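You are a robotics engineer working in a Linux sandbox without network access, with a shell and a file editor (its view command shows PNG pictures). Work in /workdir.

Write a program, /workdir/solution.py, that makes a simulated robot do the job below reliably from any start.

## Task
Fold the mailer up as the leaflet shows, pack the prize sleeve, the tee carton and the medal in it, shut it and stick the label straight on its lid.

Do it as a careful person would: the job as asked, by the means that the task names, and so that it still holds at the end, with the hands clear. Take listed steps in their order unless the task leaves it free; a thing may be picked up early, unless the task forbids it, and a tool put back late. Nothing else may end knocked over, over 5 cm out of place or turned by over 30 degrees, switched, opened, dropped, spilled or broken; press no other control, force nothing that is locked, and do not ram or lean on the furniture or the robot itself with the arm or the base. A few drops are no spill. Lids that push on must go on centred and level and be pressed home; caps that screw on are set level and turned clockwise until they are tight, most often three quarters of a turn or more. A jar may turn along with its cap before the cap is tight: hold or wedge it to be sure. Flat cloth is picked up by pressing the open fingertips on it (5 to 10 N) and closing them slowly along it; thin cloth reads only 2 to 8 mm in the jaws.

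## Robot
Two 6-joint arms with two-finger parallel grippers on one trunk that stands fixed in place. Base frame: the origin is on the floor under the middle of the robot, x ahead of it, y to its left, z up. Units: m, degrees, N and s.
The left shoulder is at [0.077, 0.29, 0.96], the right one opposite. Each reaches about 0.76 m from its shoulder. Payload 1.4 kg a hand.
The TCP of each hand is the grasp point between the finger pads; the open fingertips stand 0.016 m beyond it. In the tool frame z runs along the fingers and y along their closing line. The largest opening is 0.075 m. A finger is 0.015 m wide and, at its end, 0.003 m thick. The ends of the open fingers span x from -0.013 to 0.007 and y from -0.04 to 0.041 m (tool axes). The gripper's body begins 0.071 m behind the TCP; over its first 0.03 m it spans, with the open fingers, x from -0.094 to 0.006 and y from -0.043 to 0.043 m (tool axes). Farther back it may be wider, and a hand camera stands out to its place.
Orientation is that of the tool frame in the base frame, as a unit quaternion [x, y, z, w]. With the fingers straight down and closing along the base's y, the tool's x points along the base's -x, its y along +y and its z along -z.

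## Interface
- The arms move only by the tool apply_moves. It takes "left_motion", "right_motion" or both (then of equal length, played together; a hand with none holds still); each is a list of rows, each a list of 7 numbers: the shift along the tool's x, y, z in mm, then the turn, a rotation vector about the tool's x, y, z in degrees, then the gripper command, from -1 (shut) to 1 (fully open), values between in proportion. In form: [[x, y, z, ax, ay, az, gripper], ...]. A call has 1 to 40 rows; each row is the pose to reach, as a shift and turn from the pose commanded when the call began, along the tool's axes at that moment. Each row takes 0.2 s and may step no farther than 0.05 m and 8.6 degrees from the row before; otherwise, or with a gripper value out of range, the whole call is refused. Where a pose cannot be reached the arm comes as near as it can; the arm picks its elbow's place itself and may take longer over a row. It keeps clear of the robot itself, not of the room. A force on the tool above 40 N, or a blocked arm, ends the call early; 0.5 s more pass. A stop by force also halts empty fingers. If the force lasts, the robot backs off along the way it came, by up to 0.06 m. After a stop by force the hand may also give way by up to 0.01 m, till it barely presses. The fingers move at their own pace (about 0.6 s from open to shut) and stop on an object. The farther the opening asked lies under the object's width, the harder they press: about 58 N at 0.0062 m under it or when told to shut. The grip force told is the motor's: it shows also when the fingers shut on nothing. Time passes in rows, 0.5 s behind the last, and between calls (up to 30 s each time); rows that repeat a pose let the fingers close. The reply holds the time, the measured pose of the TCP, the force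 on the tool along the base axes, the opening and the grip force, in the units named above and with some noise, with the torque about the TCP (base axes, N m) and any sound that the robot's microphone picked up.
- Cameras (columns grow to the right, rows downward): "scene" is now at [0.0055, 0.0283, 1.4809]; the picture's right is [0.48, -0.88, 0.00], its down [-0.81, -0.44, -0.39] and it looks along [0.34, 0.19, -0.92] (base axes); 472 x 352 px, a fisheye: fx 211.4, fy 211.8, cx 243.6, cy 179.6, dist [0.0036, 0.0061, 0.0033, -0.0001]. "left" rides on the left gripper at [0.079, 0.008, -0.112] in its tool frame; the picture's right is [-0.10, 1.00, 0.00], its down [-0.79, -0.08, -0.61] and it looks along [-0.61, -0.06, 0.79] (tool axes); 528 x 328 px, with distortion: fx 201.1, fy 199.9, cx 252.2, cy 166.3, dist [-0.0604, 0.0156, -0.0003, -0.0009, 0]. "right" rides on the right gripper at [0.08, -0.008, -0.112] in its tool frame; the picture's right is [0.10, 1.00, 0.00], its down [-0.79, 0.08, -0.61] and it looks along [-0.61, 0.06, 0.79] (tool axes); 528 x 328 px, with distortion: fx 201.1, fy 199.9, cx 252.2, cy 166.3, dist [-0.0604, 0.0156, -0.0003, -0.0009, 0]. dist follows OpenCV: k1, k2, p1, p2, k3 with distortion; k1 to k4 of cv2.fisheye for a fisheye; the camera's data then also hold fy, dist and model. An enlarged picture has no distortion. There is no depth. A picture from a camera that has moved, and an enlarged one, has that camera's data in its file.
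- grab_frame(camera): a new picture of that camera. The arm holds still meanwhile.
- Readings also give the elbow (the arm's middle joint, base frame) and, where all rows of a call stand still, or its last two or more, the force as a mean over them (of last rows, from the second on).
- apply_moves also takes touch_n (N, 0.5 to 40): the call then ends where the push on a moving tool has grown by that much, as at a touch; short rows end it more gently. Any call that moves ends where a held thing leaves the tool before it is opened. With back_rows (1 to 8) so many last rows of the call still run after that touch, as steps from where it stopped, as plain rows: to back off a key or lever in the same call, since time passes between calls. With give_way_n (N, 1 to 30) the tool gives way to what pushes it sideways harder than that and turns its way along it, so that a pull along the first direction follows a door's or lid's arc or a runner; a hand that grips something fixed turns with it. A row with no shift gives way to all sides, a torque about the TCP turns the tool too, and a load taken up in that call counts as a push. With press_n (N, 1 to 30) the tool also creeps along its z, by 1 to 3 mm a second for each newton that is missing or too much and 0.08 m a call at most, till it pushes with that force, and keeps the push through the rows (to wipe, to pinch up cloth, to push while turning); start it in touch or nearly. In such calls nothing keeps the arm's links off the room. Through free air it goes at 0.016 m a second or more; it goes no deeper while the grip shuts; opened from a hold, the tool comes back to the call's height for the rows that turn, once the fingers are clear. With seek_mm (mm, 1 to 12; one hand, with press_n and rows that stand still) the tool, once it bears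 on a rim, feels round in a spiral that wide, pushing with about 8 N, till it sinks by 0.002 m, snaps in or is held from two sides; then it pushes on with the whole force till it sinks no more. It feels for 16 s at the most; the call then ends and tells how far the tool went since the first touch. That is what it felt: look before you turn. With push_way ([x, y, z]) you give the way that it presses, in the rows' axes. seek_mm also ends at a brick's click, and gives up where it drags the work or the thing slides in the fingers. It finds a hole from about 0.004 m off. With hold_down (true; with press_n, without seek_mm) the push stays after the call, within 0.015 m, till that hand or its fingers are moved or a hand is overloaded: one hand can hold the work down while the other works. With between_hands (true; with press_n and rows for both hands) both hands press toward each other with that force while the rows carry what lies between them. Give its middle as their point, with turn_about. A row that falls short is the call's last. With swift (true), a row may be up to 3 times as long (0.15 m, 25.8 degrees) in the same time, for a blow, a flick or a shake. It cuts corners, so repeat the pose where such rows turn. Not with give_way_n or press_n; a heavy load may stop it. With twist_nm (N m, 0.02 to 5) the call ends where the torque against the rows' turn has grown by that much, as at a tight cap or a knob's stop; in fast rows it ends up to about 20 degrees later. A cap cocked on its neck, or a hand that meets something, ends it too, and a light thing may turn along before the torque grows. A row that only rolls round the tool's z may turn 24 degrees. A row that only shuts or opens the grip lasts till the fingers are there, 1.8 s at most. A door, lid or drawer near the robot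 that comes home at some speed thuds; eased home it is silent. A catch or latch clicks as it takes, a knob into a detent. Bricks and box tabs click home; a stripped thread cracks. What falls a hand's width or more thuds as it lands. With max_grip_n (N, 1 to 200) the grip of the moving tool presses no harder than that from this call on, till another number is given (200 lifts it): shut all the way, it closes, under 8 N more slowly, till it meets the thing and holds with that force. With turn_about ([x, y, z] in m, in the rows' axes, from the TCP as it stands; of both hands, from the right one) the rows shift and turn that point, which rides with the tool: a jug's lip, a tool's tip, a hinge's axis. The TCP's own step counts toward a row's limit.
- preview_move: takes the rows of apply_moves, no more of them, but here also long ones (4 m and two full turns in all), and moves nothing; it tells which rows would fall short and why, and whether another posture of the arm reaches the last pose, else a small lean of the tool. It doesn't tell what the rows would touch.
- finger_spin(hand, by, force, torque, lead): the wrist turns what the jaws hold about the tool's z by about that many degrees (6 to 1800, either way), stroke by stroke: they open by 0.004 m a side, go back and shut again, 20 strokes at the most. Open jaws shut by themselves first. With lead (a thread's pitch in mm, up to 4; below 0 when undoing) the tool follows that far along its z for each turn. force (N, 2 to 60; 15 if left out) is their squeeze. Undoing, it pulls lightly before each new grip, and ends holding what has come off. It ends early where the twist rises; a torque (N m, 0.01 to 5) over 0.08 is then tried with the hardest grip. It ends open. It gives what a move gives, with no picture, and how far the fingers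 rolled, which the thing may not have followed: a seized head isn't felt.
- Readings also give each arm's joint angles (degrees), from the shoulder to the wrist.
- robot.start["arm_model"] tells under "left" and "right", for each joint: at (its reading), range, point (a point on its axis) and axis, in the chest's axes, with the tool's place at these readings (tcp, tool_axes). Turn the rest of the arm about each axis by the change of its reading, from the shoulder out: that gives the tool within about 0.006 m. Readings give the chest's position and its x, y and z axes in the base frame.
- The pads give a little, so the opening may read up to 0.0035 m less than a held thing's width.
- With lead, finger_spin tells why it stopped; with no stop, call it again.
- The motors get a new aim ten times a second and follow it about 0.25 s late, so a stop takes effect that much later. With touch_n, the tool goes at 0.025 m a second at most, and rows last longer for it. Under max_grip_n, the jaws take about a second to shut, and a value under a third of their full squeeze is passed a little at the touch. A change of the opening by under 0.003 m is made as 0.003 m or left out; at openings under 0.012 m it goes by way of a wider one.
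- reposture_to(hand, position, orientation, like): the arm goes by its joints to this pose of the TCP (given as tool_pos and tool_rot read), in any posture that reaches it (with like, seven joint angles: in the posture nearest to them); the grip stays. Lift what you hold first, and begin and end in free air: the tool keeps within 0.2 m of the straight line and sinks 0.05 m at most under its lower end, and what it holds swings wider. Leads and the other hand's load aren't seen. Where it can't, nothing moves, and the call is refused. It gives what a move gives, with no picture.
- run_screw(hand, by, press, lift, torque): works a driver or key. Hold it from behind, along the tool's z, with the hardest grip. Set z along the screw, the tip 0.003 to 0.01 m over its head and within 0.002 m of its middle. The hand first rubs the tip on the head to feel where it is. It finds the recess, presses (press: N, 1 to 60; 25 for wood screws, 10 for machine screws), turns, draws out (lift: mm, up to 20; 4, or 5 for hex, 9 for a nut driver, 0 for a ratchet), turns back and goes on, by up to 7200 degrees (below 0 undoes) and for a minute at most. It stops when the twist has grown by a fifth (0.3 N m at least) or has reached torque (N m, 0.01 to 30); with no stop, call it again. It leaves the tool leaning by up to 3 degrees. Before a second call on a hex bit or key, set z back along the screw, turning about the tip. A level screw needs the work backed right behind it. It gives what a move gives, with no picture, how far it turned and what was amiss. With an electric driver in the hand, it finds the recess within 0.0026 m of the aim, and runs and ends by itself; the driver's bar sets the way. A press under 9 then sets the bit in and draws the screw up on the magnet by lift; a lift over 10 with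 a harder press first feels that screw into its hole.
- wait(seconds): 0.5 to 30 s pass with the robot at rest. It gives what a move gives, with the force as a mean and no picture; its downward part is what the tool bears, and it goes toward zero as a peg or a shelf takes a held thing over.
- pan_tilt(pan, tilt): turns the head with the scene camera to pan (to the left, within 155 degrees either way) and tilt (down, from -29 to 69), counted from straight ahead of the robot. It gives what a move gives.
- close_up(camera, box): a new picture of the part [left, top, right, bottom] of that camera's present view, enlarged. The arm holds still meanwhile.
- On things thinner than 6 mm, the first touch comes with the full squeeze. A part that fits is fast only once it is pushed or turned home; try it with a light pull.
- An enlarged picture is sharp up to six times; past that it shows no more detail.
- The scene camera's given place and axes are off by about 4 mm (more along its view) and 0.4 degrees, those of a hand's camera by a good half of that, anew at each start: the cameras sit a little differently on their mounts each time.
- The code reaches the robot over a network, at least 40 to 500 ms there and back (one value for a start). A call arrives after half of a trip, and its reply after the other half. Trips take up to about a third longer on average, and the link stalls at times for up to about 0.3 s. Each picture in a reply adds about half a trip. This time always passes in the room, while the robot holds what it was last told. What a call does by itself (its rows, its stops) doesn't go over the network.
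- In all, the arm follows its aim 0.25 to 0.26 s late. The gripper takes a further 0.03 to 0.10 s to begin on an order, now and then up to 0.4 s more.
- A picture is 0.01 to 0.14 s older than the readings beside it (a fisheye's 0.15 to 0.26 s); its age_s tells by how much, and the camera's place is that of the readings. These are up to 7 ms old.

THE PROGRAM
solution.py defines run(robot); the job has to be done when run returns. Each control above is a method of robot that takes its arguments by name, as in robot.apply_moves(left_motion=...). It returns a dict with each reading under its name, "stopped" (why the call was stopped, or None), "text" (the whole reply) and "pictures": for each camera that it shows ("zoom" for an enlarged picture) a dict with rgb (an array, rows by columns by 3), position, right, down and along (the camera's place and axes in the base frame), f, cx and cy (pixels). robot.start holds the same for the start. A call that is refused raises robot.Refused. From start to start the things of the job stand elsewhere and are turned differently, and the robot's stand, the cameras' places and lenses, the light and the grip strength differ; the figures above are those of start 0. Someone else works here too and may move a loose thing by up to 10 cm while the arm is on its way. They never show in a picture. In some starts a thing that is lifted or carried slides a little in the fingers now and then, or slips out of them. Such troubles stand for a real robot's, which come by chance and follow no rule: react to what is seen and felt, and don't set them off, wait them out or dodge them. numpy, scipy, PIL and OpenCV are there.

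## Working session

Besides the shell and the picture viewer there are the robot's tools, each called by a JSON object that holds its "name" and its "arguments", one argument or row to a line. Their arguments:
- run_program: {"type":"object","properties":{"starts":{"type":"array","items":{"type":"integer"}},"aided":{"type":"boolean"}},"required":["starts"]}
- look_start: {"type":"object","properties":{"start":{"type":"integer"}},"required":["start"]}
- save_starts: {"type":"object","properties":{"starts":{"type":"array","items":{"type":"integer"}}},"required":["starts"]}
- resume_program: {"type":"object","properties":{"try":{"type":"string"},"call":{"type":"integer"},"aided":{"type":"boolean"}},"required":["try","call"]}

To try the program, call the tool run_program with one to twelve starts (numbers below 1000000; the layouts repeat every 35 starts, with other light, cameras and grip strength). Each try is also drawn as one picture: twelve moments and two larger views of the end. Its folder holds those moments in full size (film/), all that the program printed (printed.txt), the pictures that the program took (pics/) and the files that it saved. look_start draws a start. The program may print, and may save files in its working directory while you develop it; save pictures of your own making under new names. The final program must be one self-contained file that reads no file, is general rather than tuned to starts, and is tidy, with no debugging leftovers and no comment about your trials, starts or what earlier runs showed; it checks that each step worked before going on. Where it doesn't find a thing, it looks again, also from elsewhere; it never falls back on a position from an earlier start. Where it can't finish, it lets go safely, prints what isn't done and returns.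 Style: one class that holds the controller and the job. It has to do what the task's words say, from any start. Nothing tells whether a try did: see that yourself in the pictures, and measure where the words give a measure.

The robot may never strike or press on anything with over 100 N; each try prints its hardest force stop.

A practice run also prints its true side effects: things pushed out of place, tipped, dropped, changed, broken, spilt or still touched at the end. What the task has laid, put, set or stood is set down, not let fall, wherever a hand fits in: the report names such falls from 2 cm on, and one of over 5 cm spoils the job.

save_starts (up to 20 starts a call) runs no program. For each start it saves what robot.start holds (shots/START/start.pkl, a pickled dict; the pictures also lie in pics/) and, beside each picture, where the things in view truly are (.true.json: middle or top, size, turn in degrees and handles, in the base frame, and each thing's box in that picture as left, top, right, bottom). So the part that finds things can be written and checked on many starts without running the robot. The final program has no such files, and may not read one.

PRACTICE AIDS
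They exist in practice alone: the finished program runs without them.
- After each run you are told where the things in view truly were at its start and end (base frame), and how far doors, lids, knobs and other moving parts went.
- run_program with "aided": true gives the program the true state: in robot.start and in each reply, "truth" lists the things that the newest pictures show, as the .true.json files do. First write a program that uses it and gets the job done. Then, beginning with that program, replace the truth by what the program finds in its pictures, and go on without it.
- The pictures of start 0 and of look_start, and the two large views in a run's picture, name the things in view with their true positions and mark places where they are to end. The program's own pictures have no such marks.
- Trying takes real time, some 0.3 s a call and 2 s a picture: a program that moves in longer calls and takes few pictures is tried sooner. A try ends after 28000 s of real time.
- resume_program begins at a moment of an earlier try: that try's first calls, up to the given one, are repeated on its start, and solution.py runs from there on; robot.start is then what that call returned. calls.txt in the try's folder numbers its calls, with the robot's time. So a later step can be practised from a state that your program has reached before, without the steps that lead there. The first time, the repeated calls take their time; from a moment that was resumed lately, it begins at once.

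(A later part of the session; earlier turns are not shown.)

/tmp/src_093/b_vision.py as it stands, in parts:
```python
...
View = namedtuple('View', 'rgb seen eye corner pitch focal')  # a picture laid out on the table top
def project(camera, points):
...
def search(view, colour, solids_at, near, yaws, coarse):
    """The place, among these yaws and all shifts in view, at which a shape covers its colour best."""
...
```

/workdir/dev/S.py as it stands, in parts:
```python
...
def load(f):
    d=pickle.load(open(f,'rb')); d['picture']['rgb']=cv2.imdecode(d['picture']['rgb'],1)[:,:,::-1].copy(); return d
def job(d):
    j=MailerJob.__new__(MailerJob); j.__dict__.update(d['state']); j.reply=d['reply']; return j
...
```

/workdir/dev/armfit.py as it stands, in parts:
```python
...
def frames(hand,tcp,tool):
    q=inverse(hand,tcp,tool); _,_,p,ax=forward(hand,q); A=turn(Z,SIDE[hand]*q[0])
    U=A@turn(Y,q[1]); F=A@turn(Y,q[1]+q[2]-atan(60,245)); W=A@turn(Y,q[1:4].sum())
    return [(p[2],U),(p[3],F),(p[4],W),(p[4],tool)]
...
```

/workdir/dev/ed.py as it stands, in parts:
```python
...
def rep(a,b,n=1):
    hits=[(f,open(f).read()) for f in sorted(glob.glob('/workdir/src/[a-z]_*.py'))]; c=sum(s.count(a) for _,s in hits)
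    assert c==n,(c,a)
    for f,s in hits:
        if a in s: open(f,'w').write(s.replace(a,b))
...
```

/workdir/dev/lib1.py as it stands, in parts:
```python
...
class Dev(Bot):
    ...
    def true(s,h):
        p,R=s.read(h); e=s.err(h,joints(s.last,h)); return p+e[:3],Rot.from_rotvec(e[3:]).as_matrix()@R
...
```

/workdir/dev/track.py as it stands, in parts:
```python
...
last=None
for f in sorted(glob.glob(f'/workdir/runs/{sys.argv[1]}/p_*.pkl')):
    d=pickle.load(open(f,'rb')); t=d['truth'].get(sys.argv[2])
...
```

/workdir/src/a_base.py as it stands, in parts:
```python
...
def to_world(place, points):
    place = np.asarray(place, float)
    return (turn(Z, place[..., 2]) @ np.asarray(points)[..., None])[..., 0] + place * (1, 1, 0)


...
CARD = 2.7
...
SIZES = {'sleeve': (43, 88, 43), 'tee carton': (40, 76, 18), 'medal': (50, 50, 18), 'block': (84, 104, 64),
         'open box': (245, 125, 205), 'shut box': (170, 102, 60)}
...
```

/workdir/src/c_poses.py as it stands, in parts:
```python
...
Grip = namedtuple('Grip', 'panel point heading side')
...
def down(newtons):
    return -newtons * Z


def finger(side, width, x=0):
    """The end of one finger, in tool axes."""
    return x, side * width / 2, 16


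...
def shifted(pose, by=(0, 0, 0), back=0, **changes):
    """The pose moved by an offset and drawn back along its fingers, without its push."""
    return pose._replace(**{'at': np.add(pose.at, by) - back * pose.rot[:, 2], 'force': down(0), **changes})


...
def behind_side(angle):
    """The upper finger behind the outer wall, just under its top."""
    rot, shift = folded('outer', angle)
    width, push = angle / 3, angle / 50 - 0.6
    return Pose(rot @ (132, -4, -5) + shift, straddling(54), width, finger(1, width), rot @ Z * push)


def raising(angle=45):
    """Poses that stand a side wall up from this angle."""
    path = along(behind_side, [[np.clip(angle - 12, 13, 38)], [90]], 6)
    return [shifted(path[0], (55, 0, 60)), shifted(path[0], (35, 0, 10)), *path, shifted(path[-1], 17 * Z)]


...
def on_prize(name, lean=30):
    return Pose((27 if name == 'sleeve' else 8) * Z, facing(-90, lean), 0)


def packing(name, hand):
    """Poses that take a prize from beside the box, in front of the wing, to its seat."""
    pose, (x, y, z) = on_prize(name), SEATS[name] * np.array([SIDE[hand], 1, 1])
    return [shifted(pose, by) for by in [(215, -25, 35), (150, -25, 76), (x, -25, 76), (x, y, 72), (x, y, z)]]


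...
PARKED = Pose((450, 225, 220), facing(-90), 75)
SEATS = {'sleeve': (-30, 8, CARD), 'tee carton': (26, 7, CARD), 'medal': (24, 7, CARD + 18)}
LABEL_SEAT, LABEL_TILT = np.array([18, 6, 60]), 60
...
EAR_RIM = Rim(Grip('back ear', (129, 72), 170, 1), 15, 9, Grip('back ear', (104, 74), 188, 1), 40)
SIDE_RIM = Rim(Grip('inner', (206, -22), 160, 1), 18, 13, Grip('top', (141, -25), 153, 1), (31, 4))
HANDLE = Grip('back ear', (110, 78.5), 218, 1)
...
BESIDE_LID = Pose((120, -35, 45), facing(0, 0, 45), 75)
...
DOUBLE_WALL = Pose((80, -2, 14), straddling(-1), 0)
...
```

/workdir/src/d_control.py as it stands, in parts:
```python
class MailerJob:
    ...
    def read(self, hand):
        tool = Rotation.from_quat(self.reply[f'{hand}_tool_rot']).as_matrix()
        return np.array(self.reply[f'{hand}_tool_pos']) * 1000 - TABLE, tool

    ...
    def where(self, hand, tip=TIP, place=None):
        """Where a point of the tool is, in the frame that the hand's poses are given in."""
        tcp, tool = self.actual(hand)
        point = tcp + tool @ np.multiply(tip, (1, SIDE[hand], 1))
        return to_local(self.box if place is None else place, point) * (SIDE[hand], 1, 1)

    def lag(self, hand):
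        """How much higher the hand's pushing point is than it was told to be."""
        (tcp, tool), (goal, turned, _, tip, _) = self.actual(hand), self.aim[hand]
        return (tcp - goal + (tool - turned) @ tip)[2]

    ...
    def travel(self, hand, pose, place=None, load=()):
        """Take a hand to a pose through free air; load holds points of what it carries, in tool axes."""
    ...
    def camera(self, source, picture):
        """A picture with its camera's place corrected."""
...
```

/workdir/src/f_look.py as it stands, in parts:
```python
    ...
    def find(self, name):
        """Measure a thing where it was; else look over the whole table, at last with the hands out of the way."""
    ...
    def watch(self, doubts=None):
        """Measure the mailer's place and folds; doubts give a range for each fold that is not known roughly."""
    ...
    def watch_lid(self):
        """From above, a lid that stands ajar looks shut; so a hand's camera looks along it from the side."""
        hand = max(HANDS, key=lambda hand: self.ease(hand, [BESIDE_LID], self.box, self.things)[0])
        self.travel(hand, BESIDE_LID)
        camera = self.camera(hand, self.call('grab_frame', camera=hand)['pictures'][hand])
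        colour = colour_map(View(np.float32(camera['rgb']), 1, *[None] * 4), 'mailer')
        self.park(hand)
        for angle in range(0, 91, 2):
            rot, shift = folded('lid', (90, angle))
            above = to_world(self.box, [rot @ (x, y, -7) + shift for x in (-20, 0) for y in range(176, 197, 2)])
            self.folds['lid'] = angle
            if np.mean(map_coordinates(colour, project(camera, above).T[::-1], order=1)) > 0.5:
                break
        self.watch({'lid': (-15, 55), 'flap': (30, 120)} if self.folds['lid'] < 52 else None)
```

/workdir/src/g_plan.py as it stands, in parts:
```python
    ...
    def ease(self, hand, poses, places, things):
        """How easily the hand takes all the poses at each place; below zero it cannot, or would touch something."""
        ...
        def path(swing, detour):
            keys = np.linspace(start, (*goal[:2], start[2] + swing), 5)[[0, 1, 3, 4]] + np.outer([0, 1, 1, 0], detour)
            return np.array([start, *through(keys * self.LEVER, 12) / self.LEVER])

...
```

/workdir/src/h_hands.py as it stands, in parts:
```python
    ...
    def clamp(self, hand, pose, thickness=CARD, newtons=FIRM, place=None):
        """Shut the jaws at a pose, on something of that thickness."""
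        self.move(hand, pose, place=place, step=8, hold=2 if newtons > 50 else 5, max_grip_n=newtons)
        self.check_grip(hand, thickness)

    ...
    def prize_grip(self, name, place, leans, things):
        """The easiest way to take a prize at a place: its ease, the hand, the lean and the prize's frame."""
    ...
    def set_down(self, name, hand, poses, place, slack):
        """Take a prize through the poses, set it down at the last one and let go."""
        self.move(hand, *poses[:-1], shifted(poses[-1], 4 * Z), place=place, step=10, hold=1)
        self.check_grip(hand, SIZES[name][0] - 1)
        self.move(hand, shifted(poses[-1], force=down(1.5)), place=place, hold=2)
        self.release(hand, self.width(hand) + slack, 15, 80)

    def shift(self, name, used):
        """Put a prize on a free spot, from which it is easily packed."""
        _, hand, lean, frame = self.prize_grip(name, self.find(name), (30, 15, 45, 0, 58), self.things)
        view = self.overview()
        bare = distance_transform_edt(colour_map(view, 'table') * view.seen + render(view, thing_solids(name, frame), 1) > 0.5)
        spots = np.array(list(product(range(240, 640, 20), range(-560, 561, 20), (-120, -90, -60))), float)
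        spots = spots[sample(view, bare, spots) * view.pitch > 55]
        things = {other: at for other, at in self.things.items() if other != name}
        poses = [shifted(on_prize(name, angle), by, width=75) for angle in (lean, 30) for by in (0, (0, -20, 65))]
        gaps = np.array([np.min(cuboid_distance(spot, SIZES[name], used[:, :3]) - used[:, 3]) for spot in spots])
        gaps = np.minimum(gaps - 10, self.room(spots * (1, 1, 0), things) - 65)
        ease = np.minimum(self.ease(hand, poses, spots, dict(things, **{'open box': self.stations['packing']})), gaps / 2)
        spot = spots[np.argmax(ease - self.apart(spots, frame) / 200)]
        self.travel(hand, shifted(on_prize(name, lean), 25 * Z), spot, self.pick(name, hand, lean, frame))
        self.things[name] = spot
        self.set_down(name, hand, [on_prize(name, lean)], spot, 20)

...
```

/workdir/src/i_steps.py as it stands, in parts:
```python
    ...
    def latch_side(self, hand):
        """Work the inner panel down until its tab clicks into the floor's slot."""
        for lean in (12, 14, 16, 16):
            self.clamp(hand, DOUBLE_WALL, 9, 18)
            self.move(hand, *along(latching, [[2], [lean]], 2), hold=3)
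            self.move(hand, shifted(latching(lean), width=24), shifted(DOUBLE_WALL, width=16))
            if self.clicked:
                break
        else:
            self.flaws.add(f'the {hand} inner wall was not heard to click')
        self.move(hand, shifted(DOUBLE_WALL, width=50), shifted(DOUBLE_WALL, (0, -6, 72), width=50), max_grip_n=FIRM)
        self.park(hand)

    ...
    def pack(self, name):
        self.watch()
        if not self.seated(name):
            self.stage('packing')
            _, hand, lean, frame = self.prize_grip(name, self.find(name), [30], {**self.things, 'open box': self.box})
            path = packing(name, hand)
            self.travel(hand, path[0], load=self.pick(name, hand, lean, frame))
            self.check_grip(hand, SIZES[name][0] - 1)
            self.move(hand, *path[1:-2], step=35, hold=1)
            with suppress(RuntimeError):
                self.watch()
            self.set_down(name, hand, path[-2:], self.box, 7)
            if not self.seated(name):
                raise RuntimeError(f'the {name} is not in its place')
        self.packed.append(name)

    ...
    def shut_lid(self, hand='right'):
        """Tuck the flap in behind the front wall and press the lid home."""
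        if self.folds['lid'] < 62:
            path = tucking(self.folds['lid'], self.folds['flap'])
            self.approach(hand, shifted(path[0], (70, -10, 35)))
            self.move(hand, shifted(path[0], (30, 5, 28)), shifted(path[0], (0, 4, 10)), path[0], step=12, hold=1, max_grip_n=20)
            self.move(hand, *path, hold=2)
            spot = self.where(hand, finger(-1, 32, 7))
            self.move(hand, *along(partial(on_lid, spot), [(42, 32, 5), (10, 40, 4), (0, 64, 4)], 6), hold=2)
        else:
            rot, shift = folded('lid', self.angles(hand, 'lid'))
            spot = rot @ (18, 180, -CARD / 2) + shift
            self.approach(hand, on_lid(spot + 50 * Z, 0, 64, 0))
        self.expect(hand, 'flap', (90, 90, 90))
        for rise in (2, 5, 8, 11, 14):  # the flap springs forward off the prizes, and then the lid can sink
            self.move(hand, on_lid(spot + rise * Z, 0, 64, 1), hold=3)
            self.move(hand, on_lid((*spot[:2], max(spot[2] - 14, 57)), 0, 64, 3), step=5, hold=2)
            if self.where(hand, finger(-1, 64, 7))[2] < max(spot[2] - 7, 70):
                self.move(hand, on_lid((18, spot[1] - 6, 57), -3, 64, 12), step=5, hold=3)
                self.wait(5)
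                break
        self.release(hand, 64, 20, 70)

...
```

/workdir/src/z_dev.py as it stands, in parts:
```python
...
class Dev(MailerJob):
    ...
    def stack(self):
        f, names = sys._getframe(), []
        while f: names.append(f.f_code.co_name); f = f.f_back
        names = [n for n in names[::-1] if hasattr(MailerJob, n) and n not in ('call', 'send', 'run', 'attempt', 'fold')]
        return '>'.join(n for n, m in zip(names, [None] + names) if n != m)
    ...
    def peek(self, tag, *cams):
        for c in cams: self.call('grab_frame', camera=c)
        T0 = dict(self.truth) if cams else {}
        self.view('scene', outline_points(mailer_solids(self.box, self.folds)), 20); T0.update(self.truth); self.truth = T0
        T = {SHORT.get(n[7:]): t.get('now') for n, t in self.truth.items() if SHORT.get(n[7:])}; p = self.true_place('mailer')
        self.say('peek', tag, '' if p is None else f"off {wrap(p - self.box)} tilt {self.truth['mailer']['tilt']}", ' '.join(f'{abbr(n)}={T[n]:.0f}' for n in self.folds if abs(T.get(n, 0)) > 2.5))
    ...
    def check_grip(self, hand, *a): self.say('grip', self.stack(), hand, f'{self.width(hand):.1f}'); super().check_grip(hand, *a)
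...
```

```bash
cd /workdir && for p in "87 304 311" "98 290 297"; do set -- $p; awk -v a=$2 -v b=$3 '$1>=a && $1<=b' runs/098_start$1/moves.txt | sed 's/fold_side>//' | cut -c1-210; W=330 dev/lg 098_start$1 $(($2-2)) $(($3+4)) | grep -v grip; grep -E "^$(($2+4)) " runs/098_start$1/calls.txt | cut -c1-200; done
```

```text
304 bend>move r tip [84.1 18.3 32. ] lag [-2.9  0.4 -1.2] w 1.9 F [-2.  1. 13.]
306 roll_side>approach>travel l tip [189.1  -3.2  59.8] lag [ 0.8  0.9 -5.8] w 3.7 F [1. 0. 0.] r tip [83.7 17.4 31.9] lag [-2.9  0.3 -1.3] w 1.9 F [-2. -0. 13.]
308 roll_side>move l tip [145.   -2.7   6.4] lag [  1.   47.8 -48.4] w 7.0 F [ 0. -1.  0.] r tip [81.8 22.3 34.9] lag [1.7 2.1 1.5] w 1.9 F [0. 0. 0.]
309 let_go>release>draw_off l tip [167.6 -19.7  73.4] lag [-1.7 -0.1  0.3] w 27.4 F [ 0. -1. -1.] r tip [82.8 20.1 33.6] lag [-0.3  1.2  0.3] w 1.9 F [ 0. -0.  0.]
310 let_go>release>park>travel l tip [ 550.9 -160.2  221.7] lag [3.6 0.1 1.7] w 74.7 F [2. 2. 0.] r tip [82.8 19.9 33.5] lag [-0.5  1.2  0.2] w 1.9 F [ 1.  0. -0.]
311 let_go>release>draw_off r tip [ 88.4  -5.9 103.1] lag [-3.8 -1.6 -3.3] w 21.8 F [-0. -1. -1.]
305 watch [ 391. -100.2 -89.8] m0.90 err [ 0. -0.2 -0.8] F=89 B=89 Lo=23 Lt=54 Li=12 Ri=5(0) Lfe=87 Rfe=85 Lbe=84 Rbe=80
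308 ! side>roll_side>move stopped in row 6 (left hand): the force on the tool passed its limit at 40 N (the readings are from after the stop); the commanded pose is now the measured one
313 watch [ 393.5 -100.2 -90.6] m0.82 err [ 0.5 -1.2 -0.6] F=88 B=82 Lo=22 Lt=54 Li=13 Ri=5(0) Lfe=85 Rfe=85 Lbe=83 Rbe=80
313 FAILED folding the left side wall : a move was cut short (stopped in row 6 (left hand): the force on the tool passed its limit at 40 N (the readings are from after the stop); the command
313 == STEP 8 folding the left side wall
308 753.5 s apply_moves
290 bend>move r tip [83.6 18.3 36.1] lag [-2.9  0.5  2.8] w 2.1 F [-1.  0. 11.]
292 roll_side>approach>travel l tip [186.7  -8.1  67. ] lag [-4.2 -1.3  1.3] w 4.0 F [0. 0. 1.] r tip [84.6 19.3 36.1] lag [-2.9  0.4  2.8] w 2.1 F [-0.  1. 10.]
294 roll_side>move l tip [139.8  -6.2   8.7] lag [ -0.1  42.7 -46.2] w 8.2 F [-0.  0. -0.] r tip [81.9 25.5 41. ] lag [3.1 2.6 7.4] w 2.1 F [1. 0. 0.]
295 let_go>release>draw_off l tip [161.6 -23.5  72.7] lag [-1.8 -0.7 -2.6] w 27.9 F [ 0. -0. -2.] r tip [83.2 23.6 39.8] lag [1.2 1.5 6.3] w 2.1 F [-0. -0.  1.]
296 let_go>release>park>travel l tip [ 415.5 -204.1  220.1] lag [ 2.1 -2.1  0.1] w 74.3 F [2. 0. 0.] r tip [83.5 23.3 39.6] lag [0.9 1.2 6.1] w 2.1 F [ 0. -0.  1.]
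297 let_go>release>draw_off r tip [ 90.4  -1.4 107.2] lag [-2.4 -1.9 -4.8] w 22.6 F [-3. -1. -1.]
291 watch [408.5 22.1 -93.1] m0.89 err [ 1.5 0.1 -1.1] tilt 1 F=88 B=90 Lo=22 Lt=54 Li=14 Lfe=85 Rfe=88 Lbe=80 Rbe=81 Lw=-7
294 ! side>roll_side>move stopped in row 7 (left hand): the force on the tool passed its limit at 40 N (the readings are from after the stop); the commanded pose is now the measured one
299 watch [410.5 22.7 -93.6] m0.77 err [ 1.5 0.7 -0.6] F=88 B=83 T=7 Lo=21 Lt=55(57) Li=14(8) Lfe=86 Rfe=88 Lbe=81 Rbe=79 Lw=-11(-9)
299 FAILED folding the left side wall : a move was cut short (stopped in row 7 (left hand): the force on the tool passed its limit at 40 N (the readings are from after the stop); the command
299 == STEP 8 folding the left side wall
294 721.3 s apply_moves
```

```bash
cd /workdir && cat src/g_plan.py; cat dev/S.py; cat dev/ed.py; python3 dev/show.py runs/098_start103/p_00{59,62}.pkl; grep -h "measure .* \(left\|right\) " runs/098_*/log.txt | grep -c None;  grep -h "measure .* \(left\|right\) " runs/098_*/log.txt | wc -l
```

```text
    # ------------------------------------------------------------ planning

    def room(self, points, things):
        """Distance from each point to the leaflet or the nearest of these things."""
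        gaps = [sample(*self.leaflet, np.clip(points, -600, 1100)) if self.leaflet else np.full(points.shape[:-1], np.inf)]
        return np.min(gaps + [cuboid_distance(place, SIZES[name], points) for name, place in things.items() if name in SIZES], 0)

    def fixtures(self):
        return {'block': self.things['block']}

    def ease(self, hand, poses, places, things):
        """How easily the hand takes all the poses at each place; below zero it cannot, or would touch something."""
        places = np.reshape(places, (-1, 3))
        ease = np.full(len(places), self.AMPLE)
        for pose in poses:
            live, (centres, radii) = ease > -self.AMPLE, hand_spheres(pose.width)
            tcp, tool, _, tip, _ = placed(hand, pose, places[live])
            gap = (self.room(tcp[:, None] + centres @ tool.swapaxes(1, 2), things) - radii).min(1)
            if pose.at[2] < 5:  # fingers that bear on the table need it under them
                gap = np.minimum(gap, (tcp + tool @ TIP)[:, 0] - abs(tool[:, 0, 1]) * pose.width / 2 - self.edge - 4)
            ease[live] = np.min([ease[live], reach_margin(hand, tcp, tool), gap / 2], 0)
        return ease

    def box_ease(self, folds, places):
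        """The like for the mailer, which must stay off the fixtures and on the table."""
        places = np.reshape(places, (-1, 1, 3))
        points = to_world(places, outline_points(mailer_solids((0, 0, 0), folds), 35))
        gaps = [self.room(points, self.fixtures()).min(1), points[..., 0].min(1) - max(self.edge - 80, STAND[0]),
                places[:, 0, 0] - self.edge - 65]
        return np.minimum(np.min(gaps, 0) / 2, self.AMPLE)

    def hold_ease(self, station, places, things):
        """The ease of each way to hold the mailer at each place, with regard to the working arm too."""
        (hand, work), = STATIONS[station].work.items()
        places, holder = np.reshape(places, (-1, 3)), OTHER[hand]
        worker = np.array([arm_points(hand, *placed(hand, pose, places)[:2], -pose.force[2]) for pose in work])

        def spare(pose):
            return arms_apart(worker, arm_points(holder, *placed(holder, pose, places)[:2], HOLDING)).min(0) / 3 - 3

        return np.array([np.min([self.ease(holder, poses, places, things), *map(spare, poses)], 0)
                         for poses in STATIONS[station].holds])

    def best_hold(self, station, place, things):
        return STATIONS[station].holds[self.hold_ease(station, place, things).argmax()]

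    def fitness(self, station, places):
        """How well each place suits a station, in terms of ease."""
        (folds, work, holds), places = STATIONS[station], np.reshape(places, (-1, 3))
        tests = [partial(self.box_ease, folds)] + [partial(self.ease, *part, things=self.fixtures()) for part in work.items()]
        tests += [lambda at: self.hold_ease(station, at, self.fixtures()).max(0)] * bool(holds)
        lack = np.zeros(len(places))
        for test in tests:
            live = lack < max(1.5 * self.AMPLE, lack.min() + 1)
            lack[live] = np.hypot(lack[live], self.AMPLE - test(places[live]))
        return self.AMPLE - lack

    def apart(self, a, b):
        return norm(wrap(np.subtract(a, b), np.array([1e4, 1e4, 360])) * self.LEVER)

    def way(self, start, goal, folds):
        """Places that lead the mailer from one place to another, turning either way and round what is between."""
        def cost(places):
            return len(places) + np.sum((self.AMPLE - self.box_ease(folds, places)) ** 2) / 4

        def path(swing, detour):
            keys = np.linspace(start, (*goal[:2], start[2] + swing), 5)[[0, 1, 3, 4]] + np.outer([0, 1, 1, 0], detour)
            return np.array([start, *through(keys * self.LEVER, 12) / self.LEVER])

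        swing = wrap(goal[2] - start[2])
        swings = [swing, swing - np.copysign(360, swing)][:1 + (abs(swing) > 90)]
        return min((path(swing, (x, y, 0)) for swing in swings for x in (0, -25, 25, 50) for y in (0, 40, -40, 80, 130)), key=cost)

    def plan(self):
        """Choose where the mailer stands for each part of the work, so that it is slid little."""
        grid = np.array(list(product(range(300, 541, 15), range(-120, 301, 20), range(-138, 1, 6))), float)
        trails, costs = [[self.box]], 0
        for station in STATIONS:
            fitness = self.fitness(station, grid)
            good = np.argsort(self.apart(grid, (410, 60, -70)) / 1000 - fitness)[:800]
            far = self.apart(grid[good, None], [trail[-1] for trail in trails])
            total = costs + far / 100 + (far > 0) - fitness[good, None]
            trails, costs = [trails[i] + [place] for i, place in zip(total.argmin(1), grid[good])], total.min(1)
        self.stations = dict(zip(STATIONS, trails[costs.argmin()][1:]))

    def used_space(self, first):
        """Balls that hold the mailer and the hands from a station on, as far as they come near the table."""
        place, folds, points, balls = self.box, self.folds, [], []
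        for station, goal in list(self.stations.items())[list(STATIONS).index(first):]:
            points.extend(to_world(self.way(place, goal, folds)[:, None], outline_points(mailer_solids((0, 0, 0), folds), 30)))
            place, (folds, work, holds) = goal, STATIONS[station]
            for hand in HANDS if holds else work:
                for pose in work.get(hand) or self.best_hold(station, place, self.fixtures()):
                    (tcp, tool), (centres, radii) = placed(hand, pose, place)[:2], hand_spheres(pose.width)
                    balls.append(np.c_[tcp + centres @ tool.T, radii])
        balls = np.vstack(balls + [np.insert(np.vstack(points), 3, 5, axis=1)])
        return balls[balls[:, 2] - balls[:, 3] < 70]

import glob,pickle,json,os,sys
_src=''.join(open(f).read() for f in sorted(glob.glob('/workdir/src/[a-w]_*.py')))
exec(compile(_src,'src','exec'))
np.set_printoptions(precision=1,suppress=True,linewidth=200)
def load(f):
    d=pickle.load(open(f,'rb')); d['picture']['rgb']=cv2.imdecode(d['picture']['rgb'],1)[:,:,::-1].copy(); return d
def job(d):
    j=MailerJob.__new__(MailerJob); j.__dict__.update(d['state']); j.reply=d['reply']; return j
def save(name,imgs,cols=4,size=300):
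    imgs=[cv2.resize(np.uint8(np.clip(i if i.ndim==3 else np.dstack([i*255]*3),0,255)),(size,size),interpolation=cv2.INTER_AREA if len(i)>size else cv2.INTER_LINEAR) for i in imgs]
    while len(imgs)%cols: imgs.append(imgs[0]*0)
    cv2.imwrite(name,np.vstack([np.hstack(imgs[i:i+cols]) for i in range(0,len(imgs),cols)])[:,:,::-1])
import glob
def rep(a,b,n=1):
    hits=[(f,open(f).read()) for f in sorted(glob.glob('/workdir/src/[a-z]_*.py'))]; c=sum(s.count(a) for _,s in hits)
    assert c==n,(c,a)
    for f,s in hits:
        if a in s: open(f,'w').write(s.replace(a,b))
def redef(name,new):
    import re
    for f in sorted(glob.glob('/workdir/src/[a-w]_*.py')):
        s=open(f).read(); ind=re.match(r' *',new.lstrip('\n'))[0] if new else '    '
        m=re.search(rf'^{ind}def {name}\(.*?\n(?=\n*(?: {{0,{len(ind)}}}\S|\Z))',s,re.S|re.M)
        if m: open(f,'w').write(s[:m.start()]+(new.strip('\n')+'\n' if new else '')+s[m.end()+(0 if new else 1):]); return
    raise KeyError(name)
5
39
```

View /tmp/a.png

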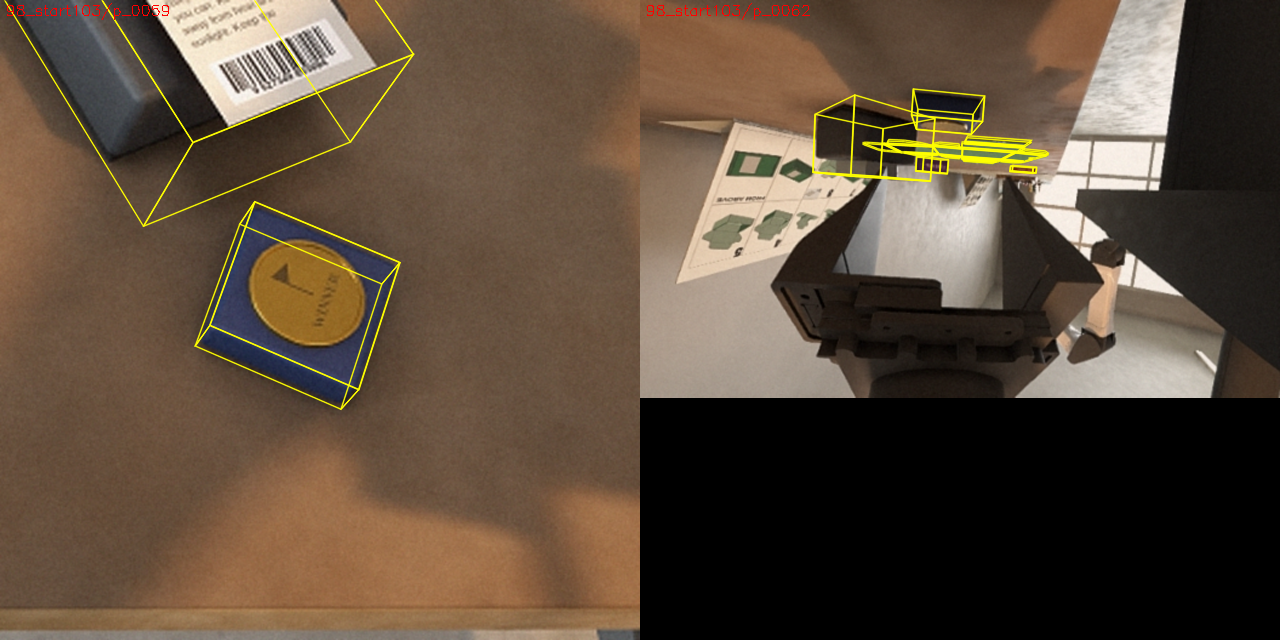

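```bash
cd /workdir && cat > /tmp/a9.py <<'E'
import sys; sys.path.insert(0,'/workdir/dev')
from S import *
import zlib,base64
un=lambda f:pickle.loads(zlib.decompress(base64.b64decode(open(f).read())))
d=load('/workdir/runs/098_start103/p_0059.pkl'); j=job(d); s=un(sorted(glob.glob('/workdir/runs/098_start103/ck_*'))[3]); j.leaflet=View(*s['leaflet'][0]),np.float64(s['leaflet'][1])
name='medal'; place=j.things[name]; frames=np.add(place,np.outer(range(0,360,90),Z)); things={k:v for k,v in j.things.items() if k!=name}; print(frames[:,2],j.things)
for lean in (-15,0,15,30,45,52,58):
  for w in (74,66):
    pose=shifted(on_prize(name,lean),width=w)
    print(lean,w,j.ease('right',[pose,shifted(pose,25*Z,52)],frames,things),j.ease('right',[pose,shifted(pose,25*Z,52)],frames,{}),j.ease('right',[pose],frames,{}))
E
python3 /tmp/a9.py; cat dev/t_plan.py; python3 -c "
import json,glob
for t in json.load(open(glob.glob('/workdir/shots/33/pics/*scene.true.json')[0])): print(t) if isinstance(t,dict) and ('block' in t['name'] or 'label' in t['name']) else 0"
```

```text
[-116.3  -26.3   63.7  153.7] {'sleeve': array([ 586.2,  218.2, -148.1]), 'tee carton': array([ 333.3,  377.1, -109. ]), 'medal': array([ 329.3, -275.6, -116.3]), 'block': array([ 426.2, -249.5,  -67.2])}
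-15 74 [-13.5 -13.6 -17.9   6.2] [  9.    9.  -17.9   9. ] [  9.    9.  -17.9   9. ]
-15 66 [-12.4 -12.4 -17.9   7.5] [  9.    9.  -17.9   9. ] [  9.    9.  -17.9   9. ]
0 74 [-10.5 -10.1 -24.8   1.2] [  9.    9.  -24.8   5.1] [  9.    9.  -24.8   5.1]
0 66 [ -9.   -8.8 -24.8   2.4] [  9.    9.  -24.8   5.1] [  9.    9.  -24.8   5.1]
15 74 [ -6.8  -5.7 -31.9  -7.6] [  9.    9.  -31.9  -7.6] [  9.    9.  -31.9  -5.3]
15 66 [ -5.3  -4.4 -31.9  -7.6] [  9.    9.  -31.9  -7.6] [  9.    9.  -31.9  -5.3]
30 74 [ -2.5  -0.8 -38.6 -16.2] [  8.    9.  -38.6 -16.2] [  8.    9.  -38.6 -16.2]
30 66 [ -1.    0.5 -38.6 -16.2] [  8.    9.  -38.6 -16.2] [  8.    9.  -38.6 -16.2]
45 74 [ -6.9   4.4 -45.1 -27.7] [ -6.9   9.  -45.1 -27.7] [ -2.1   9.  -45.1 -27.7]
45 66 [ -6.9   5.7 -45.1 -27.7] [ -6.9   9.  -45.1 -27.7] [ -2.1   9.  -45.1 -27.7]
52 74 [ -9.3   5.4 -47.9 -33.2] [ -9.3   9.  -47.9 -33.2] [ -6.    9.  -47.9 -33.2]
52 66 [ -9.3   6.7 -47.9 -33.2] [ -9.3   9.  -47.9 -33.2] [ -6.    9.  -47.9 -33.2]
58 74 [-10.    5.9 -50.3 -37.9] [-10.    9.  -50.3 -37.9] [ -8.4   9.  -50.3 -37.9]
58 66 [-10.    7.3 -50.3 -37.9] [-10.    9.  -50.3 -37.9] [ -8.4   9.  -50.3 -37.9]
import sys,time; sys.path.insert(0,'/workdir/dev')
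from S import *
NM={'sleeve':'prize sleeve','tee carton':'tee carton','medal':'medal'}
L=pickle.load(open('/workdir/data/layouts.pkl','rb'))
def mk(s):
    st=pickle.load(open(f'/workdir/shots/{s}/start.pkl','rb')); l=L[s]; T=l['T']
    class R: start=st
    j=MailerJob(R); j.edge=l['edge']; v=View(*l['leaflet'][0]); m=np.uint8(l['leaflet'][1]<=0); n,lab,stt,_=cv2.connectedComponentsWithStats(m); j.leaflet=v,l['leaflet'][1]
    P=lambda n,d=0:np.array([T[n]['centre'][0]*1000,T[n]['centre'][1]*1000,T[n]['yaw']+d])
    j.box=P('mailer'); j.things={n:P(NM[n],-90) for n in NM}; j.label=P('label'); j.things['block']=np.r_[to_world(j.label,BLOCK_BEHIND_LABEL)[:2],j.label[2]]
    return j
if __name__=='__main__':
  for s in map(int,sys.argv[1:]) if sys.argv[1:] else range(35):
    j=mk(s); t=time.time(); j.plan(); place,folds=j.box,{}; w=[]
    for n,g in j.stations.items(): w.append(j.box_ease(folds,j.way(place,g,folds)).min()); place,folds=g,STATIONS[n][0]
    print(s,int(j.edge),j.things['block'][:2].astype(int),' '.join(f"{n[0]}{n.split()[-1][0]}({p[0]:.0f},{p[1]:.0f},{p[2]:.0f})={j.fitness(n,p)[0]:.0f}" .replace('=9','') for n,p in j.stations.items()),'way',[(i,round(x)) for i,x in enumerate(w) if x<5],f'{time.time()-t:.0f}s',flush=True)
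```

```bash
cd /workdir && cat > /tmp/e.py <<'E'
exec(open('/workdir/dev/ed.py').read())
rep("""    return [shifted(pose, by) for by in [(215, -25, 35), (150, -25, 76), (x, -25, 76), (x, y, 72), (x, y, z)]]""",
"""    keys = [(215, -25, 35), (150, -25, 76), (x, -25, 76), (x, y, 72), (x, y - 2, z + 14), (x, y + 10, z - 1)]
    return [shifted(pose, by) for by in keys]""")
rep('''in front of the wing, to its seat."""''','''in front of the wing, to its seat and against the back wall."""''')
rep("SEATS = {'sleeve': (-30, 8, CARD), 'tee carton': (26, 7, CARD), 'medal': (24, 7, CARD + 18)}","SEATS = {'sleeve': (-29, 4, CARD), 'tee carton': (26, 3, CARD), 'medal': (24, 0, CARD + 18)}")
rep("""        self.move(hand, *poses[:-1], shifted(poses[-1], 4 * Z), place=place, step=10, hold=1)
        self.check_grip(hand, SIZES[name][0] - 1)
        self.move(hand, shifted(poses[-1], force=down(1.5)), place=place, hold=2)""",
"""        self.move(hand, *poses[:-1], place=place, step=10, hold=1)
        self.check_grip(hand, SIZES[name][0] - 1)
        self.move(hand, shifted(poses[-1], force=down(1.5)), place=place, step=4, hold=2)""")
rep("self.set_down(name, hand, [on_prize(name, lean)], spot, 20)","self.set_down(name, hand, [shifted(on_prize(name, lean), up * Z) for up in (8, 0)], spot, 20)")
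rep("self.move(hand, *path[1:-2], step=35, hold=1)","self.move(hand, *path[1:3], step=35, hold=1)")
rep("self.set_down(name, hand, path[-2:], self.box, 7)","self.set_down(name, hand, path[3:], self.box, 7)")
rep("Grip('top', (141, -25), 153, 1)","Grip('top', (139, -25), 153, 1)")
rep("self.clamp(hand, DOUBLE_WALL, 9, 18)","self.clamp(hand, DOUBLE_WALL, 10, 18)")
rep("width, push = angle / 3, angle / 50 - 0.6","width, push = 0.43 * max(angle - 20, 0), angle / 50 - 0.6")
rep("np.clip(angle - 12, 13, 38)","np.clip(angle - 12, 17, 38)")
rep("""        _, hand, lean, frame = self.prize_grip(name, self.find(name), (30, 15, 45, 0, 58), self.things)""",
"""        leans = [lean for lean in (0, 15, 30, 45, 58) if lean < 38 + on_prize(name).at[2]]  # the camera must clear the table
        _, hand, lean, frame = self.prize_grip(name, self.find(name), leans, self.things)""")
rep("""self.watch({'lid': (-15, 55), 'flap': (30, 120)} if self.folds['lid'] < 52 else None)""","""self.watch({'flap': (20, 120)} if self.folds['lid'] < 62 else None)""")
rep("""            if self.where(hand, finger(-1, 64, 7))[2] < max(spot[2] - 7, 70):""","""            if self.lag(hand) < 4.5 or self.where(hand)[2] < 70:""")
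E
python3 /tmp/e.py; cat > src/x5.py <<'E'
class Dev(Dev):
    spy = False
    def shut_lid(self):
        self.travel('left', shifted(BESIDE_LID, (15, -10, 40))); self.spy = True
        try: super().shut_lid()
        finally: self.spy = False
    def move(self, *a, **k):
        super().move(*a, **k)
        if self.spy: self.peek('lid', 'left')
E
dev/mk tries=2 from=098_91:472:17 x=x5.py; grep -n "def likely_folds" -A22 src/b_vision.py
```

```text
98:def likely_folds(view, colour, place, expected, doubts):
99-    """The fold angles, those in doubt within their ranges, with which the mailer covers its colour best."""
100-    def best(trials, coarse):
101-        vote = shrink((2 * colour - 1) * view.seen, coarse) * (coarse * view.pitch) ** 2
102-        return max(trials, key=lambda trial: np.sum(vote * render(view, mailer_solids(place, trial), coarse))
103-                   - sum(min(abs(trial[name] - expected[name]), 40) for name in doubts) * 2)
104-
105-    def angles(name, step):
106-        return [expected[name], *np.linspace(*doubts[name], int(np.ptp(doubts[name]) / step) + 2)]
107-
108-    folds = best([dict(expected, **dict(zip(doubts, trial))) for trial in product(*(angles(name, 24) for name in doubts))], 4)
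109-    for name in doubts:
110-        folds = best([dict(folds, **{name: angle}) for angle in angles(name, 4)], 2)
111-    return folds
112-
113-
114-def search(view, colour, solids_at, near, yaws, coarse):
115-    """The place, among these yaws and all shifts in view, at which a shape covers its colour best."""
116-    vote = shrink((colour - 0.25) * view.seen, coarse)
117-    half, found = len(vote) // 2, []
118-    for yaw in yaws:
119-        score = cv2.matchTemplate(np.pad(vote, half), render(view, solids_at((*near[:2], yaw)), coarse), cv2.TM_CCORR)
120-        _, best, _, shift = cv2.minMaxLoc(score)
```

{"name": "resume_program", "arguments": {
  "try": "098_start91",
  "call": 472,
  "aided": true
}}

```text
start 91: the program ran to its end; ended at 1201 s after 82 calls; force stops 0; side effects: none; picture: runs/099_start91/film.png
truly, at the start (base frame, m): mailer middle [0.458, -0.062, 0.741], turned -129.0 degrees; prize sleeve middle [0.539, 0.241, 0.761], turned -96.0 degrees; mailer inside top [0.461, -0.065, 0.743], turned -129.0 degrees; tee carton middle [0.639, 0.233, 0.749], turned 119.0 degrees; medal middle [0.442, -0.421, 0.749], turned 148.0 degrees; label middle [0.638, -0.351, 0.804], turned -92.0 degrees; mailer right inner wall middle [0.348, -0.198, 0.741], turned to -0.0 degrees (shut 90.0, open 0.0); mailer right wall top middle [0.368, -0.174, 0.741], turned to -0.0 degrees (shut 90.0, open 0.0); mailer right outer wall middle [0.388, -0.149, 0.741], turned to -0.0 degrees (shut 90.0, open 0.0); mailer right front ear middle [0.335, -0.093, 0.741], turned to -0.0 degrees (shut 90.0, open 0.0); mailer right back ear middle [0.454, -0.189, 0.741], turned to 0.0 degrees (shut 90.0, open 0.0); mailer right lid wing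 middle [0.519, -0.23, 0.741], turned to 0.0 degrees (shut 90.0, open 0.0); mailer front wall middle [0.398, -0.014, 0.741], turned to 0.0 degrees (shut 90.0, open 0.0); mailer back wall middle [0.518, -0.111, 0.741], turned to -0.0 degrees (shut 90.0, open 0.0); mailer lid middle [0.577, -0.158, 0.741], turned to -0.0 degrees (shut 90.0, open 0.0); mailer tuck flap middle [0.634, -0.203, 0.741], turned to -0.0 degrees (shut 90.0, open 0.0)
truly, at the end (base frame, m): mailer middle [0.422, 0.034, 0.741], turned -84.0 degrees; prize sleeve middle [0.416, 0.068, 0.764], turned 6.0 degrees; medal middle [0.427, 0.007, 0.77], turned -174.0 degrees; label middle [0.638, -0.351, 0.804], turned -92.0 degrees; mailer left wall top middle [0.413, 0.114, 0.798], turned to 94.8 degrees (shut 90.0, open 0.0); mailer left lid wing middle [0.411, 0.106, 0.809], turned to 88.0 degrees (shut 90.0, open 0.0); mailer left front ear middle [0.386, 0.11, 0.768], turned to 89.4 degrees (shut 90.0, open 0.0); mailer left outer wall middle [0.412, 0.117, 0.77], turned to 89.5 degrees (shut 90.0, open 0.0); mailer left inner wall middle [0.413, 0.11, 0.77], turned to 84.5 degrees (shut 90.0, open 0.0)
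truly, parts that move: mailer right inner wall turns from 90 (shut) to 0 (open) degrees: -0 at the start, -0 to 111 on the way, 84.5 at the end; mailer right wall top turns from 90 (shut) to 0 (open) degrees: -0 at the start, -0.2 to 98.5 on the way, 94.7 at the end; mailer right outer wall turns from 90 (shut) to 0 (open) degrees: -0 at the start, -0.1 to 90.4 on the way, 89.5 at the end; mailer right front ear turns from 90 (shut) to 0 (open) degrees: -0 at the start, -27 to 144.7 on the way, 89.4 at the end; mailer right back ear turns from 90 (shut) to 0 (open) degrees: 0 at the start, -1.4 to 137.6 on the way, 89.4 at the end; mailer right lid wing turns from 90 (shut) to 0 (open) degrees: 0 at the start, -0.3 to 144.4 on the way, 88 at the end; mailer front wall turns from 90 (shut) to 0 (open) degrees: 0 at the start, 0 to 147.7 on the way, 90.9 at the end; mailer back wall turns from 90 (shut) to 0 (open) degrees: -0 at the start, -0 to 137.4 on the way, 91.3 at the end
retry 523 shutting the lid : the lid stands ajar
retry 554 shutting the lid : the lid stands ajar
halt at 16
```

```bash
cd /workdir && cat > dev/spy.py <<'E'
import sys; sys.path.insert(0,'/workdir/dev')
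from S import *
import re
r='/workdir/runs/'+sys.argv[1]; I=[]; M={int(l.split()[0]):l for l in open(r+'/moves.txt')}
for f in sorted(glob.glob(r+'/p_*.pkl')):
    d=load(f); n=int(f[-8:-4])
    if d['source']=='left' and int(sys.argv[2])<=n<=int(sys.argv[3]):
        j=job(d); cam=j.camera('left',d['picture'])
        y,z=np.meshgrid(np.arange(-100,80,.7),np.arange(150,-10,-.7)); P=to_world(j.box,np.stack([y*0-66,y,z],-1).reshape(-1,3)); px=np.float32(project(cam,P)).reshape(*y.shape,2)
        im=cv2.remap(cam['rgb'],px[...,0],px[...,1],cv2.INTER_CUBIC); im=np.uint8(255*(im/255)**.6)
        m=re.search(r'r tip \[(.*?)\]',M.get(n-1,'')); cv2.putText(im,f"{n-1} {' '.join(m[1].split()[1:]) if m else ''}",(3,14),0,.5,(255,0,0),1); I.append(im)
        print(n-1,{k[7:]:v.get('now') for k,v in d['truth'].items() if k in('mailer lid','mailer tuck flap','mailer front wall')},end=' ')
c=5
while len(I)%c: I.append(I[0]*0)
cv2.imwrite('/tmp/a.png',np.vstack([np.hstack(I[i:i+c]) for i in range(0,len(I),c)])[:,:,::-1])
E
python3 dev/spy.py 099_start91 477 546; echo; W=100 dev/lg 099_start91 472 560
```

```text
476 {'tuck flap': 57.8, 'lid': -0.5, 'front wall': 89.5} 479 {'tuck flap': 133.4, 'lid': 67.1, 'front wall': 89.5} 482 {'tuck flap': 105.8, 'lid': 61.8, 'front wall': 89.5} 485 {'tuck flap': 105.9, 'lid': 60.6, 'front wall': 89.5} 488 {'tuck flap': 105.9, 'lid': 60.6, 'front wall': 89.5} 491 {'tuck flap': 90.4, 'lid': 50.5, 'front wall': 89.5} 494 {'lid': 59.0, 'tuck flap': 98.7, 'front wall': 89.6} 497 {'tuck flap': 88.7, 'lid': 51.5, 'front wall': 89.6} 500 {'lid': 58.2, 'tuck flap': 99.4, 'front wall': 89.6} 503 {'tuck flap': 87.8, 'lid': 48.4, 'front wall': 89.6} 506 {'lid': 58.7, 'tuck flap': 99.1, 'front wall': 89.8} 509 {'tuck flap': 87.8, 'lid': 47.4, 'front wall':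 89.8} 512 {'lid': 58.2, 'tuck flap': 99.9, 'front wall': 89.8} 520 {'front wall': 89.8, 'lid': 36.1, 'tuck flap': 75.8} 527 {'tuck flap': 75.8, 'lid': 36.3} 530 {'tuck flap': 68.6, 'front wall': 91.4, 'lid': 83.6} 533 {'tuck flap': 64.0, 'front wall': 91.0, 'lid': 83.9} 536 {'tuck flap': 64.0, 'front wall': 90.9, 'lid': 79.4} 539 {'tuck flap': 57.0, 'front wall': 90.9, 'lid': 84.9} 542 {'tuck flap': 43.7, 'front wall': 91.4, 'lid': 86.3} 
472 == STEP 16 shutting the lid
478 peek lid off [ 0.6 -0.5 0.1] F=90 T=58 Lo=90 Lt=95 Rt=95 Li=84 Lfe=89 Lbe=89 Lw=86 Rw=86
481 peek lid off [2.6 0.5 0.1] F=90 B=91 L=67 T=134 Ro=90 Lt=95 Rt=95 Ri=84 Rfe=89 Lw=88 Rw=88
484 peek lid off [-0.4 -0.5 0.1] F=90 L=62 T=106 Ro=90 Lt=95 Rt=95 Ri=84 Lfe=89 Rfe=89 Lw=88 Rw=88
487 peek lid off [-0.4 -0.5 0.1] F=90 L=61 T=106 Ro=90 Lt=95 Rt=95 Ri=84 Lfe=89 Rfe=89 Lw=88 Rw=88
490 peek lid off [-0.4 -0.5 0.1] F=90 L=61 T=106 Ro=90 Lt=95 Rt=95 Ri=84 Lfe=89 Rfe=89 Lw=88 Rw=88
493 peek lid off [-13.4 -2.5 -8.9] F=90 L=50 T=90 Ro=90 Lt=95 Rt=95 Ri=84 Lfe=89 Rfe=89 Lw=88 Rw=88
496 peek lid off [-13.4 -2.5 -8.9] F=90 B=91 L=59 T=99 Ro=90 Lt=95 Rt=95 Ri=84 Rfe=89 Lw=88 Rw=88
499 peek lid off [-13.4 -2.5 -8.9] F=90 L=52 T=89 Ro=90 Lt=95 Rt=95 Ri=84 Lfe=89 Rfe=89 Lw=88 Rw=88
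502 peek lid off [-13.4 -2.5 -8.9] F=90 B=91 L=58 T=99 Ro=90 Lt=95 Rt=95 Ri=84 Rfe=89 Lw=88 Rw=88
505 peek lid off [-13.4 -2.5 -8.9] F=90 L=48 T=88 Ro=90 Lt=95 Rt=95 Ri=84 Lfe=89 Rfe=89 Lw=88 Rw=88
508 peek lid off [-13.4 -2.5 -8.9] F=90 B=91 L=59 T=99 Ro=90 Lt=95 Rt=95 Ri=84 Rfe=89 Lw=88 Rw=88
511 peek lid off [-13.4 -2.5 -8.9] F=90 L=47 T=88 Ro=90 Lt=95 Rt=95 Ri=84 Lfe=89 Rfe=89 Lw=88 Rw=88
514 peek lid off [-13.4 -2.5 -8.9] F=90 B=91 L=58 T=100 Ro=90 Lt=95 Rt=95 Ri=84 Rfe=89 Lw=88 Rw=88
519 watch [397.1 28.5 -92.8] m0.84 err [-0.9 1.5 0.2] F=90 B=92 L=38 T=90 Lo=89 Ro=88 Lt=82(95) Rt=8
523 watch [397.3 28.7 -92.8] m0.85 err [-0.7 1.7 0.2] F=90 B=92 L=36 T=78 Lo=89 Ro=88 Lt=82(95) Rt=8
523 FAILED shutting the lid : the lid stands ajar
523 == STEP 16 shutting the lid
529 peek lid off [ 0.7 -1.7 -0.2] L=36 T=76 Lo=90 Lt=95 Rt=95 Li=84 Lfe=89 Lbe=89 Lw=87 Rw=86
532 peek lid off [24.7 2.3 9.8] F=91 L=84 T=69 Ro=90 Lt=95 Rt=95 Ri=84 Lfe=89 Rfe=89 Rw=89
535 peek lid off [24.7 2.3 9.8] F=91 L=84 T=64 Ro=90 Lt=95 Rt=95 Ri=84 Lfe=89 Rfe=89 Rw=89
538 peek lid off [24.7 2.3 9.8] F=91 L=79 T=64 Lt=95 Rt=95 Ri=84 Lfe=89 Rfe=89 Lw=89 Rw=89
541 peek lid off [24.7 2.3 9.8] F=91 L=85 T=57 Ro=90 Lt=95 Rt=95 Ri=84 Lfe=89 Rfe=89 Rw=89
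544 peek lid off [24.7 2.3 9.8] F=91 L=86 T=44 Ro=90 Lt=95 Rt=95 Ri=84 Lfe=89 Rfe=89 Rw=89
550 watch [421.3 34.4 -83.7] m0.94 err [-0.7 0.4 0.3] F=91 B=92 L=63 T=90 Lo=89 Ro=89 Lt=82(95) Rt=8
554 watch [421.1 34.2 -83.7] m0.97 err [-0.9 0.2 0.3] F=91 B=92 L=57 T=89 Lo=89 Ro=89 Lt=82(95) Rt=8
554 FAILED shutting the lid : the lid stands ajar
554 END real 177 cpu 5
```

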